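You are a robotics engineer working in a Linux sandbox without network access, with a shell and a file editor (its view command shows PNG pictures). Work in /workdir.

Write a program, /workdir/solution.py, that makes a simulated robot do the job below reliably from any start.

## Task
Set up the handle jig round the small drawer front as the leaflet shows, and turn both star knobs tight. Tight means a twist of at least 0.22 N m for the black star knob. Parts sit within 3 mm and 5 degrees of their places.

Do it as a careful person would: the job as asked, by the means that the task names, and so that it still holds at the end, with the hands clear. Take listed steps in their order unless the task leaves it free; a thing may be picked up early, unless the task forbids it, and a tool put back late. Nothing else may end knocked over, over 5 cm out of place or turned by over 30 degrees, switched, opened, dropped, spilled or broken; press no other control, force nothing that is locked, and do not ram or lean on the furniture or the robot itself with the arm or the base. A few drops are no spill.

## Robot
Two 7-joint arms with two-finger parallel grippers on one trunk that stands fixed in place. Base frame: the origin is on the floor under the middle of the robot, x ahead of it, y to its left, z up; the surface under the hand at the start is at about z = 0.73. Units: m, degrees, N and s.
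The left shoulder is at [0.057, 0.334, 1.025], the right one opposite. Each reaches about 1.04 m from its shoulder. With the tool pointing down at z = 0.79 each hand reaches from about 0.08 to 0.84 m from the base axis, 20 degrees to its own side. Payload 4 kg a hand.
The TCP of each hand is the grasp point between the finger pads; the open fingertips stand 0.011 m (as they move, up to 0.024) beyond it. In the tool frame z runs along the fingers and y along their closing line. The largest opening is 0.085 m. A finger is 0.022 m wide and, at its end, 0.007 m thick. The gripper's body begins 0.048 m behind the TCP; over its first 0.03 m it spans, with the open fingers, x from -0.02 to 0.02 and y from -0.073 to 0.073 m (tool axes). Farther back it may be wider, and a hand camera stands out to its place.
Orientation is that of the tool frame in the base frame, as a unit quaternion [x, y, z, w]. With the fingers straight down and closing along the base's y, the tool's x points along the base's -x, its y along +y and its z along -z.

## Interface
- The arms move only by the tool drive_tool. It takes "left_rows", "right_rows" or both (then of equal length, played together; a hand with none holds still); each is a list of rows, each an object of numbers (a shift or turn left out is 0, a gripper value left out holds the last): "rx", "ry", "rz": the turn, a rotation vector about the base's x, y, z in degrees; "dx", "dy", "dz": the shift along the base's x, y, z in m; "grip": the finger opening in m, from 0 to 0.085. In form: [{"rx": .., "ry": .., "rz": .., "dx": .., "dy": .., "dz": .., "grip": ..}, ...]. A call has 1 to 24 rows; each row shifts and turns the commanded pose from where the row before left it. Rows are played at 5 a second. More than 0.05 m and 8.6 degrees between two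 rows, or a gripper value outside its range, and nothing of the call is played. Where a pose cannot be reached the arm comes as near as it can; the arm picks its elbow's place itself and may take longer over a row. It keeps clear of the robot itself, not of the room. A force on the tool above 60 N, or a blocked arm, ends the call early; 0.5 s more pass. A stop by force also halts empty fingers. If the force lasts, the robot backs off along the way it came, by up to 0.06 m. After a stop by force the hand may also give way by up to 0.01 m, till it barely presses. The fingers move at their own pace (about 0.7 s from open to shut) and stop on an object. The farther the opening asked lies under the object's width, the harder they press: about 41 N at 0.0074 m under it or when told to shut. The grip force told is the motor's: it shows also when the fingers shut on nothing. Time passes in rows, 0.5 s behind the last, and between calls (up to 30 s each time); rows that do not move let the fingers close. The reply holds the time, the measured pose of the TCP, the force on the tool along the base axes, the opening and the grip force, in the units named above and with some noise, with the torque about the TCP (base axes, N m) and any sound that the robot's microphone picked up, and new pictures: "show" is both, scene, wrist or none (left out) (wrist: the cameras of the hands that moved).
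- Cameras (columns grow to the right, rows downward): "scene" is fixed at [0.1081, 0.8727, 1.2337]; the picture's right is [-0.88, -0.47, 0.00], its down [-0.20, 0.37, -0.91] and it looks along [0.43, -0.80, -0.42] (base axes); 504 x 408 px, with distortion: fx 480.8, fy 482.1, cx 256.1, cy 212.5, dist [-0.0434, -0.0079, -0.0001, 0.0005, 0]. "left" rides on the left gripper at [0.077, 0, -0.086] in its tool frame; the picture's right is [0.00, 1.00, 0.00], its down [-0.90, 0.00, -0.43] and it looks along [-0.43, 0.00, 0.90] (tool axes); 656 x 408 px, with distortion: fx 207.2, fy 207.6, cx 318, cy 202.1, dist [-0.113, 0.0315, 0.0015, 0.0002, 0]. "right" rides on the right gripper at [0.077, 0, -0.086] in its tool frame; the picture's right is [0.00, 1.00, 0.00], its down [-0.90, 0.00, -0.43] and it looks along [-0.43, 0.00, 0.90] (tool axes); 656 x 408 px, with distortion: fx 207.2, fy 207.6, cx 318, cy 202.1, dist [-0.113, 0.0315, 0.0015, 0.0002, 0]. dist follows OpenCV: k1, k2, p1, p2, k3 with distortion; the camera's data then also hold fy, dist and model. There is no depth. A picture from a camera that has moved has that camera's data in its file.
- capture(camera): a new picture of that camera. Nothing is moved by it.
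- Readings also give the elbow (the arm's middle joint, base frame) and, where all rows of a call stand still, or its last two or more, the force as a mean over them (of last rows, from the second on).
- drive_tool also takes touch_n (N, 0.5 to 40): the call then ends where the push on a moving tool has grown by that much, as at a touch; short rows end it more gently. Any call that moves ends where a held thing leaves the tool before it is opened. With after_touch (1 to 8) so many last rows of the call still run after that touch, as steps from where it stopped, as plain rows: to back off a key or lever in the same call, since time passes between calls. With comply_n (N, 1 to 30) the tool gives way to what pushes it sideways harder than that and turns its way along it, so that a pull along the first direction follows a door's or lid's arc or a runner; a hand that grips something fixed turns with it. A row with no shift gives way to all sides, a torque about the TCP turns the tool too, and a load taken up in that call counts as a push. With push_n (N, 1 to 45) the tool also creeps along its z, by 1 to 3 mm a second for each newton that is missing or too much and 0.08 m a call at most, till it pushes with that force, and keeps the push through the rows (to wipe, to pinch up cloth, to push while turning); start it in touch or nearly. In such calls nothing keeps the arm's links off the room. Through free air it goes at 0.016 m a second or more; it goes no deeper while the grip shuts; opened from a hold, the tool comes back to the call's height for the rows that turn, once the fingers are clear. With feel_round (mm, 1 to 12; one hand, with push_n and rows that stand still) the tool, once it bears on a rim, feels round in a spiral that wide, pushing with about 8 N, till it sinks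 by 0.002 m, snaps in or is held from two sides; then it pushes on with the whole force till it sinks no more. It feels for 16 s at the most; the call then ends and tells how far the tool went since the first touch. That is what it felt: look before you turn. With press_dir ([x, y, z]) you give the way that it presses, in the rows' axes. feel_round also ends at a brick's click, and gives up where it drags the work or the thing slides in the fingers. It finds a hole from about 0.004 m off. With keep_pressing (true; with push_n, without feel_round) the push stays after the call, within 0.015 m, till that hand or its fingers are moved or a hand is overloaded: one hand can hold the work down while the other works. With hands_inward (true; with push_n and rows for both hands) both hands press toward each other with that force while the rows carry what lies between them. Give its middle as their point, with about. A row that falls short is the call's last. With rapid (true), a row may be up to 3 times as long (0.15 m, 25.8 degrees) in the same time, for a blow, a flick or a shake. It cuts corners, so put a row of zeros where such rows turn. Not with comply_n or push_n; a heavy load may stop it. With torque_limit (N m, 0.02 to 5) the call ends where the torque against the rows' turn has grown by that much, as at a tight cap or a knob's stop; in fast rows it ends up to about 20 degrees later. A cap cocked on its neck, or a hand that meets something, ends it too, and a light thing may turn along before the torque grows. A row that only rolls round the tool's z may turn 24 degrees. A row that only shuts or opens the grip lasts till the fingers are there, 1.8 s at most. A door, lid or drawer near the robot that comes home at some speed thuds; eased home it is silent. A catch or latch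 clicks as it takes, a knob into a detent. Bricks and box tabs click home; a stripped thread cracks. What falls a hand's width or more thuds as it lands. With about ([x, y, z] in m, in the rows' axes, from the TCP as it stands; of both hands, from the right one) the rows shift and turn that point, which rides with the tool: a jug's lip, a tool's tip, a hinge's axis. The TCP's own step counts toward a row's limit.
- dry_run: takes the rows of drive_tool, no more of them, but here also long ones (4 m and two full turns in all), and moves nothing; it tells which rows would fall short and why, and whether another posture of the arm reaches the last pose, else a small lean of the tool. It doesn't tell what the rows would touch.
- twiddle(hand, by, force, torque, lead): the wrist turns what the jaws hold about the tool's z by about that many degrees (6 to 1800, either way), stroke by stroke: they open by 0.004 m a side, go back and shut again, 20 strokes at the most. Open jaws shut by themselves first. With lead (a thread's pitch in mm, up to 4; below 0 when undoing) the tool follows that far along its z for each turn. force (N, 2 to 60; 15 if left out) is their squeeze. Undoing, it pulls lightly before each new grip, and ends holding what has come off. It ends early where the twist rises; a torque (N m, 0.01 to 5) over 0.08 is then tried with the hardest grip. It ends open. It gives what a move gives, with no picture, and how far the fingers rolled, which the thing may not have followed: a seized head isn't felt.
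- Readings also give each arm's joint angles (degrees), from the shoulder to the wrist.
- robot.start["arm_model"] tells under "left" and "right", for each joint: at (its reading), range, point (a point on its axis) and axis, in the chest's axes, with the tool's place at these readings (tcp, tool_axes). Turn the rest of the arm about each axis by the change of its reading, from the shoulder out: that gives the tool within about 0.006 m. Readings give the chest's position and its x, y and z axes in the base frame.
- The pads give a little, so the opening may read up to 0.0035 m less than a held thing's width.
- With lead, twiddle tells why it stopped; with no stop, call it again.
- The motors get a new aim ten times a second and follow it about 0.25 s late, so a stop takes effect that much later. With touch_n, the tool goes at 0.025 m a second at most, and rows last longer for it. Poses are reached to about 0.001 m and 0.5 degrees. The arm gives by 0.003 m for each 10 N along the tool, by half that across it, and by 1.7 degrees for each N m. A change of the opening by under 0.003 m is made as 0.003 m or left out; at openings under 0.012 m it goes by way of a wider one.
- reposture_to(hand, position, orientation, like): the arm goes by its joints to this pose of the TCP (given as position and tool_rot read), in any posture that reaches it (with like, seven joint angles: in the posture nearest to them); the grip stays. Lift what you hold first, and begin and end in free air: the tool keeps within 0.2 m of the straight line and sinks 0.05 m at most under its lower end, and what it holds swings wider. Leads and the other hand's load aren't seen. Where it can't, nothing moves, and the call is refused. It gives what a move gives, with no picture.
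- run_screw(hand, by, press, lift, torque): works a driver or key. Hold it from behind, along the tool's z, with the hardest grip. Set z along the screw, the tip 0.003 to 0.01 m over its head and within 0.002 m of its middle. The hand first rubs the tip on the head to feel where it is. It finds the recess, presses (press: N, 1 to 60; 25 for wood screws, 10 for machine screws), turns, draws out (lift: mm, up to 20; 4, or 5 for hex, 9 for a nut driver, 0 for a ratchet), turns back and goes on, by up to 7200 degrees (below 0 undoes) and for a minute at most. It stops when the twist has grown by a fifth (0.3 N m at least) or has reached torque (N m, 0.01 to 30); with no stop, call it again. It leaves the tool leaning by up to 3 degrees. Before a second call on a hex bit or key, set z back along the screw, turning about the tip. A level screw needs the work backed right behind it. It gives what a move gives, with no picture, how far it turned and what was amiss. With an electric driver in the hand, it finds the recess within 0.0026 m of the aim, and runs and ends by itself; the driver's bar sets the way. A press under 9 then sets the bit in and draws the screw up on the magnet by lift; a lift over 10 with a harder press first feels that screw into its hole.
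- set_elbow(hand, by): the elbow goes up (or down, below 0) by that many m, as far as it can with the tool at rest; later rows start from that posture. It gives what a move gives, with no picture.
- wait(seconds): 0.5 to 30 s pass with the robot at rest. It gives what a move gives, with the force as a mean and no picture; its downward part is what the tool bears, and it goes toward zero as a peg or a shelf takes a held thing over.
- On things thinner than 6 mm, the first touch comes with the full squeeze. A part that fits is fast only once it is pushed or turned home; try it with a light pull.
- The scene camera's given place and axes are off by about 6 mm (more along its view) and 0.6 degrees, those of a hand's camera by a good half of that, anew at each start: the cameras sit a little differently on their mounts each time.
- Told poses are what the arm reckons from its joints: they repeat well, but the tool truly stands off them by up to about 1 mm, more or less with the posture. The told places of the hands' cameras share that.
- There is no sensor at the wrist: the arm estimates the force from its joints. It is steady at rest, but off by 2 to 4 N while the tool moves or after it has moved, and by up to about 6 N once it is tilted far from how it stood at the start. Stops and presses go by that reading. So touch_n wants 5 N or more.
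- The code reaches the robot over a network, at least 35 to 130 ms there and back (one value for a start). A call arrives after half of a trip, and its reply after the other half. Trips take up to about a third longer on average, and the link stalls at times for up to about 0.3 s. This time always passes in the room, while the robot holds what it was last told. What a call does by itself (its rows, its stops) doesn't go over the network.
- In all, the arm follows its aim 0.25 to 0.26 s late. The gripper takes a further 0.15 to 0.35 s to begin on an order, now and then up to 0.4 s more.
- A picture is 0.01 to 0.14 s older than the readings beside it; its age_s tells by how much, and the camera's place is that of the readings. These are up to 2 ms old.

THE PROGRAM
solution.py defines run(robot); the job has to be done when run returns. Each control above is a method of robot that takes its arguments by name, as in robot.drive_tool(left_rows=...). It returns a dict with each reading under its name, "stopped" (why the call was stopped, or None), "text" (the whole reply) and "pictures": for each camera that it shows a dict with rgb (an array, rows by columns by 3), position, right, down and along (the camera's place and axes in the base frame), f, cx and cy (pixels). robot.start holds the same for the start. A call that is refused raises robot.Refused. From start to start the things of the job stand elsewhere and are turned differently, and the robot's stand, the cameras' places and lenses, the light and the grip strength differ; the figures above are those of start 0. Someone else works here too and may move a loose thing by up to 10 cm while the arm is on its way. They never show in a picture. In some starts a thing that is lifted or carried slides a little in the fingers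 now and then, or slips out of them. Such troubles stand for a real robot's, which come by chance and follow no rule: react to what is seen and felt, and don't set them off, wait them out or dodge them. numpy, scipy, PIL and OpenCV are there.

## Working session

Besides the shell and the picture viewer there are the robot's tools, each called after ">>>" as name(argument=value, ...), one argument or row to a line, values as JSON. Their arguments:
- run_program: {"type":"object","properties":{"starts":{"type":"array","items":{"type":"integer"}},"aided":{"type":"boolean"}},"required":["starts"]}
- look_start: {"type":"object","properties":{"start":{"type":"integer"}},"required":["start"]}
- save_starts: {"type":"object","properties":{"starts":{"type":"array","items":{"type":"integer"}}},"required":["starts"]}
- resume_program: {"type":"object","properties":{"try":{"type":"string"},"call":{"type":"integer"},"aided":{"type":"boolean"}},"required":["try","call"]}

Start 0 reads:
t: 0.0
left_position: [0.4677, 0.2777, 1.0222]
left_tool_rot: [-0.001, 1.0, 0.0, 0.001]
left_contact_force: [0.0, 0.0, 0.0]
left_moment: [0.0, 0.0, 0.0]
left_finger_gap: 0.0851
left_grip_force: 0.0
left_joint angles: [-34.2, 26.9, -62.2, 91.4, 24.3, 76.4, 148.7]
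left_elbow: [0.2079, 0.4419, 1.402]
right_position: [0.4238, -0.1796, 1.0682]
right_tool_rot: [0.0, 1.0, 0.001, 0.001]
right_contact_force: [0.0, 0.0, 0.0]
right_moment: [0.0, 0.0, 0.0]
right_finger_gap: 0.0851
right_grip_force: 0.1
right_joint angles: [-13.0, 16.9, -47.3, 88.1, 12.5, 80.4, 144.9]
right_elbow: [0.1741, -0.3641, 1.4289]
chest position: [0.0, -0.0001, 1.0249]
chest axes: [[1.0, 0.0004, 0.0], [-0.0004, 1.0, 0.0], [0.0, 0.0, 1.0]]
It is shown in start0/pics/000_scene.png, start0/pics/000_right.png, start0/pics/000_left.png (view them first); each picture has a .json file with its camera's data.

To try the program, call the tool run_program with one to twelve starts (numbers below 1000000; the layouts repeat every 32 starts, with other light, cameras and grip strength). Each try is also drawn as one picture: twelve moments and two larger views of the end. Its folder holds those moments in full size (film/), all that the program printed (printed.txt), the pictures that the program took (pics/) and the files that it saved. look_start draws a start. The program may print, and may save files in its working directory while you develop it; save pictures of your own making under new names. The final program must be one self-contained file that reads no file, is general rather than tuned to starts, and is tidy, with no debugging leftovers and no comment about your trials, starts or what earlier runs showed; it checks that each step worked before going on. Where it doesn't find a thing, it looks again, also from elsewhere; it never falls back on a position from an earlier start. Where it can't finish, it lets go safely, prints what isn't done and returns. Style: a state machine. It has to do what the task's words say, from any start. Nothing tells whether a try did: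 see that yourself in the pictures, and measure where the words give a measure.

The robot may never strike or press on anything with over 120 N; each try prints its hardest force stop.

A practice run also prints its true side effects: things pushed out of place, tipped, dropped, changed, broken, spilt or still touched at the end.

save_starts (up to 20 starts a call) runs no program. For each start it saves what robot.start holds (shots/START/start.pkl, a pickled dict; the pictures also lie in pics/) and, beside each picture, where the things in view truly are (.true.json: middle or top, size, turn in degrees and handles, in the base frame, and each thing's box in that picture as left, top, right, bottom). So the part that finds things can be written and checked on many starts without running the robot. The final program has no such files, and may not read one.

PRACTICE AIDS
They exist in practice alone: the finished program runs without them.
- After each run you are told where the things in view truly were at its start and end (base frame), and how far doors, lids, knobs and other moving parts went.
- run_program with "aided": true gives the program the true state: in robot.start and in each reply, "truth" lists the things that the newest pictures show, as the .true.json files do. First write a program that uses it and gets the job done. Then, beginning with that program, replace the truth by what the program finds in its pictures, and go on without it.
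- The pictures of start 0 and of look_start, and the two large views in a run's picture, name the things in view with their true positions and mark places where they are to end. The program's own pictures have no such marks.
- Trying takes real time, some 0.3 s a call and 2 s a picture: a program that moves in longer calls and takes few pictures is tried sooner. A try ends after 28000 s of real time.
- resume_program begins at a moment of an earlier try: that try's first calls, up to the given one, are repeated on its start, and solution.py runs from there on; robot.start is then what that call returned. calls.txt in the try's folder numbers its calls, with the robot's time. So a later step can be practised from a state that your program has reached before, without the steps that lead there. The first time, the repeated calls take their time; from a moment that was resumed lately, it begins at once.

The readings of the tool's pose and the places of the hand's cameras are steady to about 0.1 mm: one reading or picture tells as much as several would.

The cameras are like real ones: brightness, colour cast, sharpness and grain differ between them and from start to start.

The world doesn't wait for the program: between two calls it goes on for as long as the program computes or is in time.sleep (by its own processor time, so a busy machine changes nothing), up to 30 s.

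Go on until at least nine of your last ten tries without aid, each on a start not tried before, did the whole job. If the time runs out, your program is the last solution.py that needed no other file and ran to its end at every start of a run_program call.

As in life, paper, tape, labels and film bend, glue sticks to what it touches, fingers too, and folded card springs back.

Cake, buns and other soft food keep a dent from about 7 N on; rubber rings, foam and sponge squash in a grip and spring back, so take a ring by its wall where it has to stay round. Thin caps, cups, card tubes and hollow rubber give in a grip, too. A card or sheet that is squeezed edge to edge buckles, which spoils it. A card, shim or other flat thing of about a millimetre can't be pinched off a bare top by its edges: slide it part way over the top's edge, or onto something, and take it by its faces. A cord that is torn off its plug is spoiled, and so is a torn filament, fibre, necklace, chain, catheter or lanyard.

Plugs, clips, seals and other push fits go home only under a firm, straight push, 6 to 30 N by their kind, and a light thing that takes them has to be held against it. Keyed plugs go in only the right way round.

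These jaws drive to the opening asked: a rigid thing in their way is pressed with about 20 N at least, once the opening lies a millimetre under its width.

```bash
cd /workdir && ls -laR . | head -50 && cat start0/pics/*.json; nproc; free -g; python3 -V; pip list 2>/dev/null
```

```text
.:
total 16
drwxr-xr-x  4 agent agent 4096 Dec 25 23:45 .
drwxr-xr-x 22 root  root  4096 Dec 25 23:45 ..
drwxr-xr-x  2 agent agent 4096 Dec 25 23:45 pics
drwxr-xr-x  3 agent agent 4096 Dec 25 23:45 start0

./pics:
total 8
drwxr-xr-x 2 agent agent 4096 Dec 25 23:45 .
drwxr-xr-x 4 agent agent 4096 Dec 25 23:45 ..

./start0:
total 12
drwxr-xr-x 3 agent agent 4096 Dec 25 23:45 .
drwxr-xr-x 4 agent agent 4096 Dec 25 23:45 ..
drwxr-xr-x 2 agent agent 4096 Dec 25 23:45 pics

./start0/pics:
total 1044
drwxr-xr-x 2 agent agent   4096 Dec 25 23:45 .
drwxr-xr-x 3 agent agent   4096 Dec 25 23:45 ..
-rw-r--r-- 1 agent agent    268 Jan  1  1970 000_left.json
-rw-r--r-- 1 agent agent 336969 Jan  1  1970 000_left.png
-rw-r--r-- 1 agent agent    268 Jan  1  1970 000_right.json
-rw-r--r-- 1 agent agent 397317 Jan  1  1970 000_right.png
-rw-r--r-- 1 agent agent    279 Jan  1  1970 000_scene.json
-rw-r--r-- 1 agent agent 303548 Jan  1  1970 000_scene.png
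{"position": [0.3903, 0.2774, 1.1091], "right": [-0.0028, 1.0, 0.0004], "down": [0.9028, 0.0024, 0.43], "along": [0.43, 0.0016, -0.9028], "f": 207.2, "cx": 318.0, "cy": 202.1, "fy": 207.6, "dist": [-0.113, 0.0315, 0.0015, 0.0002, 0], "model": "radial", "age_s": 0.026}{"position": [0.346, -0.1797, 1.1542], "right": [-0.001, 1.0, 0.0015], "down": [0.903, 0.0003, 0.4298], "along": [0.4298, 0.0018, -0.903], "f": 207.2, "cx": 318.0, "cy": 202.1, "fy": 207.6, "dist": [-0.113, 0.0315, 0.0015, 0.0002, 0], "model": "radial", "age_s": 0.05}{"position": [0.1081, 0.8727, 1.2337], "right": [-0.8802, -0.4747, 0.0], "down": [-0.1986, 0.3683, -0.9082], "along": [0.4311, -0.7994, -0.4184], "f": 480.8, "cx": 256.1, "cy": 212.5, "fy": 482.1, "dist": [-0.0434, -0.0079, -0.0001, 0.0005, 0], "model": "radial", "age_s": 0.048}2
               total        used        free      shared  buff/cache   available
Mem:               3           0           3           0           0           3
Swap:              0           0           0
Python 3.13.15
```

View /workdir/start0/pics/000_scene.png

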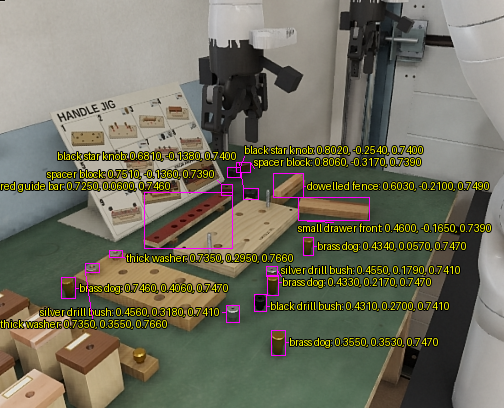

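View /workdir/start0/pics/000_right.png

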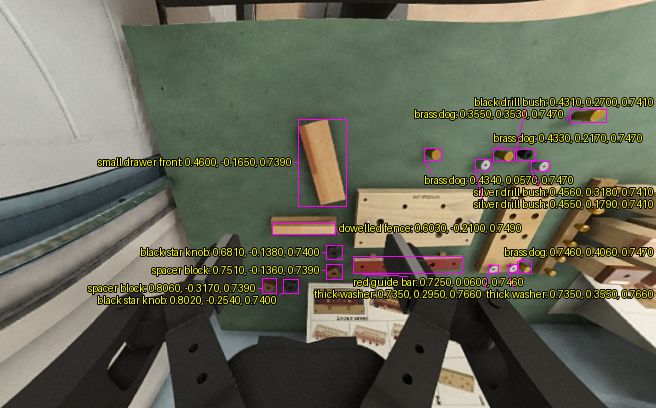

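View /workdir/start0/pics/000_left.png

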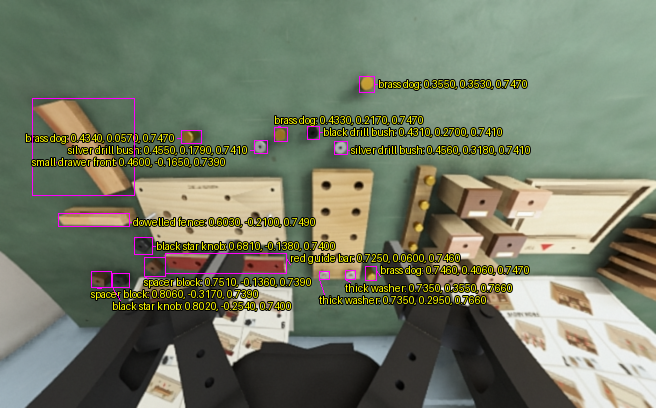

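>>> save_starts(
  starts=[0,1,2,3,4,5,6,7,8,9,10,11,12,13,14,15],
)

```text
shots/0: start.pkl, pics/000_scene.true.json, pics/000_right.true.json, pics/000_left.true.json
shots/1: start.pkl, pics/000_scene.true.json, pics/000_right.true.json, pics/000_left.true.json
shots/2: start.pkl, pics/000_scene.true.json, pics/000_right.true.json, pics/000_left.true.json
shots/3: start.pkl, pics/000_scene.true.json, pics/000_right.true.json, pics/000_left.true.json
shots/4: start.pkl, pics/000_scene.true.json, pics/000_right.true.json, pics/000_left.true.json
shots/5: start.pkl, pics/000_scene.true.json, pics/000_right.true.json, pics/000_left.true.json
shots/6: start.pkl, pics/000_scene.true.json, pics/000_right.true.json, pics/000_left.true.json
shots/7: start.pkl, pics/000_scene.true.json, pics/000_right.true.json, pics/000_left.true.json
shots/8: start.pkl, pics/000_scene.true.json, pics/000_right.true.json, pics/000_left.true.json
shots/9: start.pkl, pics/000_scene.true.json, pics/000_right.true.json, pics/000_left.true.json
shots/10: start.pkl, pics/000_scene.true.json, pics/000_right.true.json, pics/000_left.true.json
shots/11: start.pkl, pics/000_scene.true.json, pics/000_right.true.json, pics/000_left.true.json
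shots/12: start.pkl, pics/000_scene.true.json, pics/000_right.true.json, pics/000_left.true.json
shots/13: start.pkl, pics/000_scene.true.json, pics/000_right.true.json, pics/000_left.true.json
shots/14: start.pkl, pics/000_scene.true.json, pics/000_right.true.json, pics/000_left.true.json
shots/15: start.pkl, pics/000_scene.true.json, pics/000_right.true.json, pics/000_left.true.json
```

>>> look_start(
  start=1,
)

```text
t: 0.0
left_position: [0.4959, 0.2221, 1.0325]
left_tool_rot: [0.0, 1.0, 0.0, 0.0]
left_contact_force: [0.0, 0.0, 0.0]
left_moment: [0.0, 0.0, 0.0]
left_finger_gap: 0.0851
left_grip_force: 0.1
left_joint angles: [-11.4, 24.6, -38.2, 83.3, 15.3, 77.3, 152.4]
left_elbow: [0.227, 0.3699, 1.4091]
right_position: [0.4475, -0.1062, 1.0621]
right_tool_rot: [0.0, 1.0, 0.0, 0.0]
right_contact_force: [0.0, 0.0, 0.0]
right_moment: [0.0, 0.0, 0.0]
right_finger_gap: 0.0851
right_grip_force: 0.0
right_joint angles: [12.2, 21.2, -26.2, 79.5, 9.3, 81.4, 141.7]
right_elbow: [0.2079, -0.304, 1.4181]
chest position: [0.0001, 0.0, 1.0249]
chest axes: [[1.0, 0.0, 0.0], [0.0, 1.0, 0.0], [0.0, 0.0, 1.0]]
pictures: runs/002_start1/pics/000_scene.png, runs/002_start1/pics/000_right.png, runs/002_start1/pics/000_left.png
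```

```bash
cd /workdir && ls -R shots/0 && cat shots/0/pics/000_right.true.json; echo; cat shots/1/pics/000_right.true.json; python3 -c "
import pickle
s=pickle.load(open('shots/0/start.pkl','rb'))
for k,v in s.items():
    if k=='pictures':
        for c,p in v.items(): print(c,{a:(b if a!='rgb' else b.shape) for a,b in p.items()})
    else: print(k,v)
"; python3 -c "
import numpy, scipy, cv2, PIL; print(numpy.__version__, scipy.__version__, cv2.__version__, PIL.__version__)
import importlib
for m in ['torch','sklearn','matplotlib','skimage','numba','mujoco']:
    try: importlib.import_module(m); print(m,'yes')
    except Exception as e: print(m,'no')
"; which gcc g++ cc
```

```text
shots/0:
pics
start.pkl

shots/0/pics:
000_left.json
000_left.png
000_left.true.json
000_right.json
000_right.png
000_right.true.json
000_scene.json
000_scene.png
000_scene.true.json
{"time_s": 0.0, "things": [{"name": "brass dog", "centre": [0.433, 0.217, 0.747], "size": [0.02, 0.02, 0.034], "yaw": 97.0, "tilt": 0, "foot_top_z": [0.73, 0.763], "box": [493, 149, 514, 161]}, {"name": "brass dog", "centre": [0.355, 0.353, 0.747], "size": [0.02, 0.02, 0.034], "yaw": -34.0, "tilt": 0, "foot_top_z": [0.73, 0.763], "box": [570, 109, 606, 122]}, {"name": "brass dog", "centre": [0.746, 0.406, 0.747], "size": [0.02, 0.02, 0.034], "yaw": -141.0, "tilt": 0, "foot_top_z": [0.73, 0.763], "box": [517, 261, 531, 273]}, {"name": "brass dog", "centre": [0.434, 0.057, 0.747], "size": [0.02, 0.02, 0.034], "yaw": -116.0, "tilt": 0, "foot_top_z": [0.73, 0.763], "box": [424, 148, 441, 160]}, {"name": "silver drill bush", "centre": [0.456, 0.318, 0.741], "size": [0.021, 0.02, 0.023], "yaw": 78.0, "tilt": 0, "foot_top_z": [0.73, 0.753], "box": [531, 161, 549, 171]}, {"name": "silver drill bush", "centre": [0.455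, 0.179, 0.741], "size": [0.021, 0.02, 0.023], "yaw": 7.0, "tilt": 0, "foot_top_z": [0.73, 0.753], "box": [475, 159, 490, 170]}, {"name": "black drill bush", "centre": [0.431, 0.27, 0.741], "size": [0.021, 0.02, 0.023], "yaw": -174.0, "tilt": 0, "foot_top_z": [0.73, 0.753], "box": [516, 149, 534, 160]}, {"name": "small drawer front", "centre": [0.46, -0.165, 0.739], "size": [0.17, 0.056, 0.018], "yaw": -166.0, "tilt": 0, "foot_top_z": [0.73, 0.748], "box": [298, 119, 346, 206]}, {"name": "dowelled fence", "centre": [0.603, -0.21, 0.749], "size": [0.14, 0.02, 0.031], "yaw": -90.0, "tilt": 0, "foot_top_z": [0.734, 0.765], "box": [272, 223, 335, 234]}, {"name": "red guide bar", "centre": [0.725, 0.06, 0.746], "size": [0.29, 0.04, 0.012], "yaw": -90.0, "tilt": 0, "foot_top_z": [0.74, 0.752], "box": [353, 256, 462, 273]}, {"name": "spacer block", "centre": [0.806, -0.317, 0.739], "size": [0.032, 0.032, 0.019], "yaw": 66.0, "tilt": 0, "foot_top_z": [0.73, 0.749], "box": [262, 278, 276, 293]}, {"name": "thick washer", "centre": [0.735, 0.355, 0.766], "size": [0.024, 0.023, 0.004], "yaw": -90.0, "tilt": 0, "foot_top_z": [0.764, 0.768], "box": [508, 264, 518, 272]}, {"name": "spacer block", "centre": [0.751, -0.136, 0.739], "size": [0.032, 0.032, 0.019], "yaw": -57.0, "tilt": 0, "foot_top_z": [0.73, 0.749], "box": [326, 264, 342, 279]}, {"name": "thick washer", "centre": [0.735, 0.295, 0.766], "size": [0.024, 0.023, 0.004], "yaw": -90.0, "tilt": 0, "foot_top_z": [0.764, 0.768], "box": [488, 265, 498, 273]}, {"name": "black star knob", "centre": [0.681, -0.138, 0.74], "size": [0.04, 0.038, 0.021], "yaw": 97.0, "tilt": 0, "foot_top_z": [0.73, 0.751], "box": [326, 245, 342, 259]}, {"name": "black star knob", "centre": [0.802, -0.254, 0.74], "size": [0.04, 0.038, 0.021], "yaw": 76.0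, "tilt": 0, "foot_top_z": [0.73, 0.751], "box": [283, 279, 298, 293]}]}
{"time_s": 0.0, "things": [{"name": "brass dog", "centre": [0.43, 0.305, 0.747], "size": [0.02, 0.02, 0.034], "yaw": 155.0, "tilt": 0, "foot_top_z": [0.73, 0.763], "box": [507, 141, 530, 152]}, {"name": "brass dog", "centre": [0.432, 0.107, 0.747], "size": [0.02, 0.02, 0.034], "yaw": 30.0, "tilt": 0, "foot_top_z": [0.73, 0.763], "box": [419, 138, 436, 150]}, {"name": "brass dog", "centre": [0.391, 0.378, 0.747], "size": [0.02, 0.02, 0.034], "yaw": -42.0, "tilt": 0, "foot_top_z": [0.73, 0.763], "box": [548, 122, 578, 133]}, {"name": "brass dog", "centre": [0.444, 0.171, 0.747], "size": [0.02, 0.02, 0.034], "yaw": 6.0, "tilt": 0, "foot_top_z": [0.73, 0.763], "box": [447, 145, 465, 158]}, {"name": "silver drill bush", "centre": [0.474, 0.398, 0.741], "size": [0.021, 0.02, 0.023], "yaw": -49.0, "tilt": 0, "foot_top_z": [0.73, 0.753], "box": [538, 163, 557, 174]}, {"name": "silver drill bush", "centre": [0.617, 0.259, 0.741], "size": [0.021, 0.02, 0.023], "yaw": 6.0, "tilt": 0, "foot_top_z": [0.73, 0.753], "box": [463, 219, 475, 230]}, {"name": "black drill bush", "centre": [0.512, 0.253, 0.741], "size": [0.021, 0.02, 0.023], "yaw": -110.0, "tilt": 0, "foot_top_z": [0.73, 0.753], "box": [474, 177, 488, 188]}, {"name": "small drawer front", "centre": [0.389, -0.257, 0.739], "size": [0.17, 0.056, 0.018], "yaw": 178.0, "tilt": 0, "foot_top_z": [0.73, 0.748], "box": [211, 64, 258, 163]}, {"name": "dowelled fence", "centre": [0.472, -0.047, 0.746], "size": [0.14, 0.02, 0.031], "yaw": 89.0, "tilt": 0, "foot_top_z": [0.73, 0.761], "box": [311, 155, 385, 169]}, {"name": "red guide bar", "centre": [0.725, 0.06, 0.746], "size": [0.29, 0.04, 0.012], "yaw": -90.0, "tilt": 0, "foot_top_z": [0.74, 0.752], "box": [325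, 252, 439, 271]}, {"name": "spacer block", "centre": [0.454, -0.17, 0.739], "size": [0.032, 0.032, 0.019], "yaw": 132.0, "tilt": 0, "foot_top_z": [0.73, 0.749], "box": [272, 139, 296, 163]}, {"name": "thick washer", "centre": [0.735, 0.355, 0.766], "size": [0.024, 0.023, 0.004], "yaw": -90.0, "tilt": 0, "foot_top_z": [0.764, 0.768], "box": [487, 263, 498, 272]}, {"name": "spacer block", "centre": [0.722, -0.189, 0.739], "size": [0.032, 0.032, 0.019], "yaw": -119.0, "tilt": 0, "foot_top_z": [0.73, 0.749], "box": [275, 250, 292, 267]}, {"name": "thick washer", "centre": [0.735, 0.295, 0.766], "size": [0.024, 0.023, 0.004], "yaw": -90.0, "tilt": 0, "foot_top_z": [0.764, 0.768], "box": [467, 264, 477, 272]}, {"name": "black star knob", "centre": [0.798, -0.178, 0.74], "size": [0.04, 0.038, 0.021], "yaw": 110.0, "tilt": 0, "foot_top_z": [0.73, 0.751], "box": [283, 275, 298, 288]}, {"name": "black star knob", "centre": [0.721, -0.338, 0.74], "size": [0.04, 0.038, 0.021], "yaw": -160.0, "tilt": 0, "foot_top_z": [0.73, 0.751]}]}stopped None
text t: 0.0
left_position: [0.4677, 0.2777, 1.0222]
left_tool_rot: [-0.001, 1.0, 0.0, 0.001]
left_contact_force: [0.0, 0.0, 0.0]
left_moment: [0.0, 0.0, 0.0]
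left_finger_gap: 0.0851
left_grip_force: 0.0
left_joint angles: [-34.2, 26.9, -62.2, 91.4, 24.3, 76.4, 148.7]
left_elbow: [0.2079, 0.4419, 1.402]
right_position: [0.4238, -0.1796, 1.0682]
right_tool_rot: [0.0, 1.0, 0.001, 0.001]
right_contact_force: [0.0, 0.0, 0.0]
right_moment: [0.0, 0.0, 0.0]
right_finger_gap: 0.0851
right_grip_force: 0.1
right_joint angles: [-13.0, 16.9, -47.3, 88.1, 12.5, 80.4, 144.9]
right_elbow: [0.1741, -0.3641, 1.4289]
chest position: [0.0, -0.0001, 1.0249]
chest axes: [[1.0, 0.0004, 0.0], [-0.0004, 1.0, 0.0], [0.0, 0.0, 1.0]]
t 0.0
left_position [0.4677, 0.2777, 1.0222]
left_tool_rot [-0.001, 1.0, 0.0, 0.001]
left_contact_force [0.0, 0.0, 0.0]
left_moment [0.0, 0.0, 0.0]
left_finger_gap 0.0851
left_grip_force 0.0
left_joint angles [-34.2, 26.9, -62.2, 91.4, 24.3, 76.4, 148.7]
left_elbow [0.2079, 0.4419, 1.402]
right_position [0.4238, -0.1796, 1.0682]
right_tool_rot [0.0, 1.0, 0.001, 0.001]
right_contact_force [0.0, 0.0, 0.0]
right_moment [0.0, 0.0, 0.0]
right_finger_gap 0.0851
right_grip_force 0.1
right_joint angles [-13.0, 16.9, -47.3, 88.1, 12.5, 80.4, 144.9]
right_elbow [0.1741, -0.3641, 1.4289]
chest position [0.0, -0.0001, 1.0249]
chest axes [[1.0, 0.0004, 0.0], [-0.0004, 1.0, 0.0], [0.0, 0.0, 1.0]]
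scene {'position': array([0.1081, 0.8727, 1.2337]), 'right': array([-0.8802, -0.4747,  0.    ]), 'down': array([-0.1986,  0.3683, -0.9082]), 'along': array([ 0.4311, -0.7994, -0.4184]), 'f': 480.8, 'cx': 256.1, 'cy': 212.5, 'fy': 482.1, 'dist': array([-0.0434, -0.0079, -0.0001,  0.0005,  0.    ]), 'model': 'radial', 'age_s': 0.048, 'rgb': (408, 504, 3)}
right {'position': array([ 0.346 , -0.1797,  1.1542]), 'right': array([-0.001 ,  1.    ,  0.0015]), 'down': array([9.030e-01, 3.000e-04, 4.298e-01]), 'along': array([ 0.4298,  0.0018, -0.903 ]), 'f': 207.2, 'cx': 318.0, 'cy': 202.1, 'fy': 207.6, 'dist': array([-0.113 ,  0.0315,  0.0015,  0.0002,  0.    ]), 'model': 'radial', 'age_s': 0.05, 'rgb': (408, 656, 3)}
left {'position': array([0.3903, 0.2774, 1.1091]), 'right': array([-2.8e-03,  1.0e+00,  4.0e-04]), 'down': array([0.9028, 0.0024, 0.43  ]), 'along': array([ 0.43  ,  0.0016, -0.9028]), 'f': 207.2, 'cx': 318.0, 'cy': 202.1, 'fy': 207.6, 'dist': array([-0.113 ,  0.0315,  0.0015,  0.0002,  0.    ]), 'model': 'radial', 'age_s': 0.026, 'rgb': (408, 656, 3)}
arm_model {'left': {'at': [-34.18, 26.93, -62.15, 91.41, 24.34, 76.43, 148.7], 'range': [[-175.0, 175.0], [-126.0, 126.0], [-175.0, 175.0], [2.0, 145.0], [-175.0, 175.0], [-117.0, 117.0], [-175.0, 175.0]], 'point': [[0.06, 0.33, -0.1284], [0.057, 0.3344, 0.0], [0.1322, 0.3932, 0.1876], [0.2086, 0.4415, 0.3777], [0.3795, 0.3312, 0.3316], [0.4675, 0.2777, 0.3069], [0.4676, 0.2775, 0.1394]], 'axis': [[0.0, 0.0, -1.0], [-0.5618, 0.8273, 0.0], [0.3747, 0.2544, 0.8916], [0.3897, 0.8293, -0.4004], [0.8318, -0.5036, -0.2334], [0.518, 0.8554, 0.0003], [0.0013, -0.0004, -1.0]], 'slides': [False, False, False, False, False, False, False], 'tcp': [0.4678, 0.2775, -0.0026], 'tool_axes': [[-1.0, -0.0018, -0.0013], [-0.0018, 1.0, -0.0004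], [0.0013, -0.0004, -1.0]]}, 'right': {'at': [-13.0, 16.94, -47.28, 88.12, 12.52, 80.35, 144.86], 'range': [[-175.0, 175.0], [-126.0, 126.0], [-175.0, 175.0], [2.0, 145.0], [-175.0, 175.0], [-117.0, 117.0], [-175.0, 175.0]], 'point': [[0.06, -0.33, -0.1284], [0.0588, -0.3352, 0.0], [0.1171, -0.3552, 0.2012], [0.1734, -0.3638, 0.4039], [0.3381, -0.2403, 0.3706], [0.4235, -0.1801, 0.353], [0.4235, -0.1797, 0.1855]], 'axis': [[0.0, 0.0, 1.0], [0.225, 0.9744, 0.0], [-0.2839, 0.0656, -0.9566], [-0.5322, 0.8191, 0.2141], [-0.8065, -0.5674, 0.1662], [-0.5754, 0.8179, 0.0004], [-0.001, -0.0012, 1.0]], 'slides': [False, False, False, False, False, False, False], 'tcp': [0.4237, -0.1796, 0.0435], 'tool_axes': [[-1.0, 0.0003, -0.001], [0.0003, 1.0, 0.0012], [0.001, 0.0012, -1.0]]}}
2.3.5 1.16.1 4.12.0 12.3.0
torch no
sklearn no
matplotlib no
skimage no
numba no
mujoco yeswhich: no gcc in (/usr/local/sbin:/usr/local/bin:/usr/sbin:/usr/bin:/sbin:/bin)
which: no g++ in (/usr/local/sbin:/usr/local/bin:/usr/sbin:/usr/bin:/sbin:/bin)
which: no cc in (/usr/local/sbin:/usr/local/bin:/usr/sbin:/usr/bin:/sbin:/bin)
```

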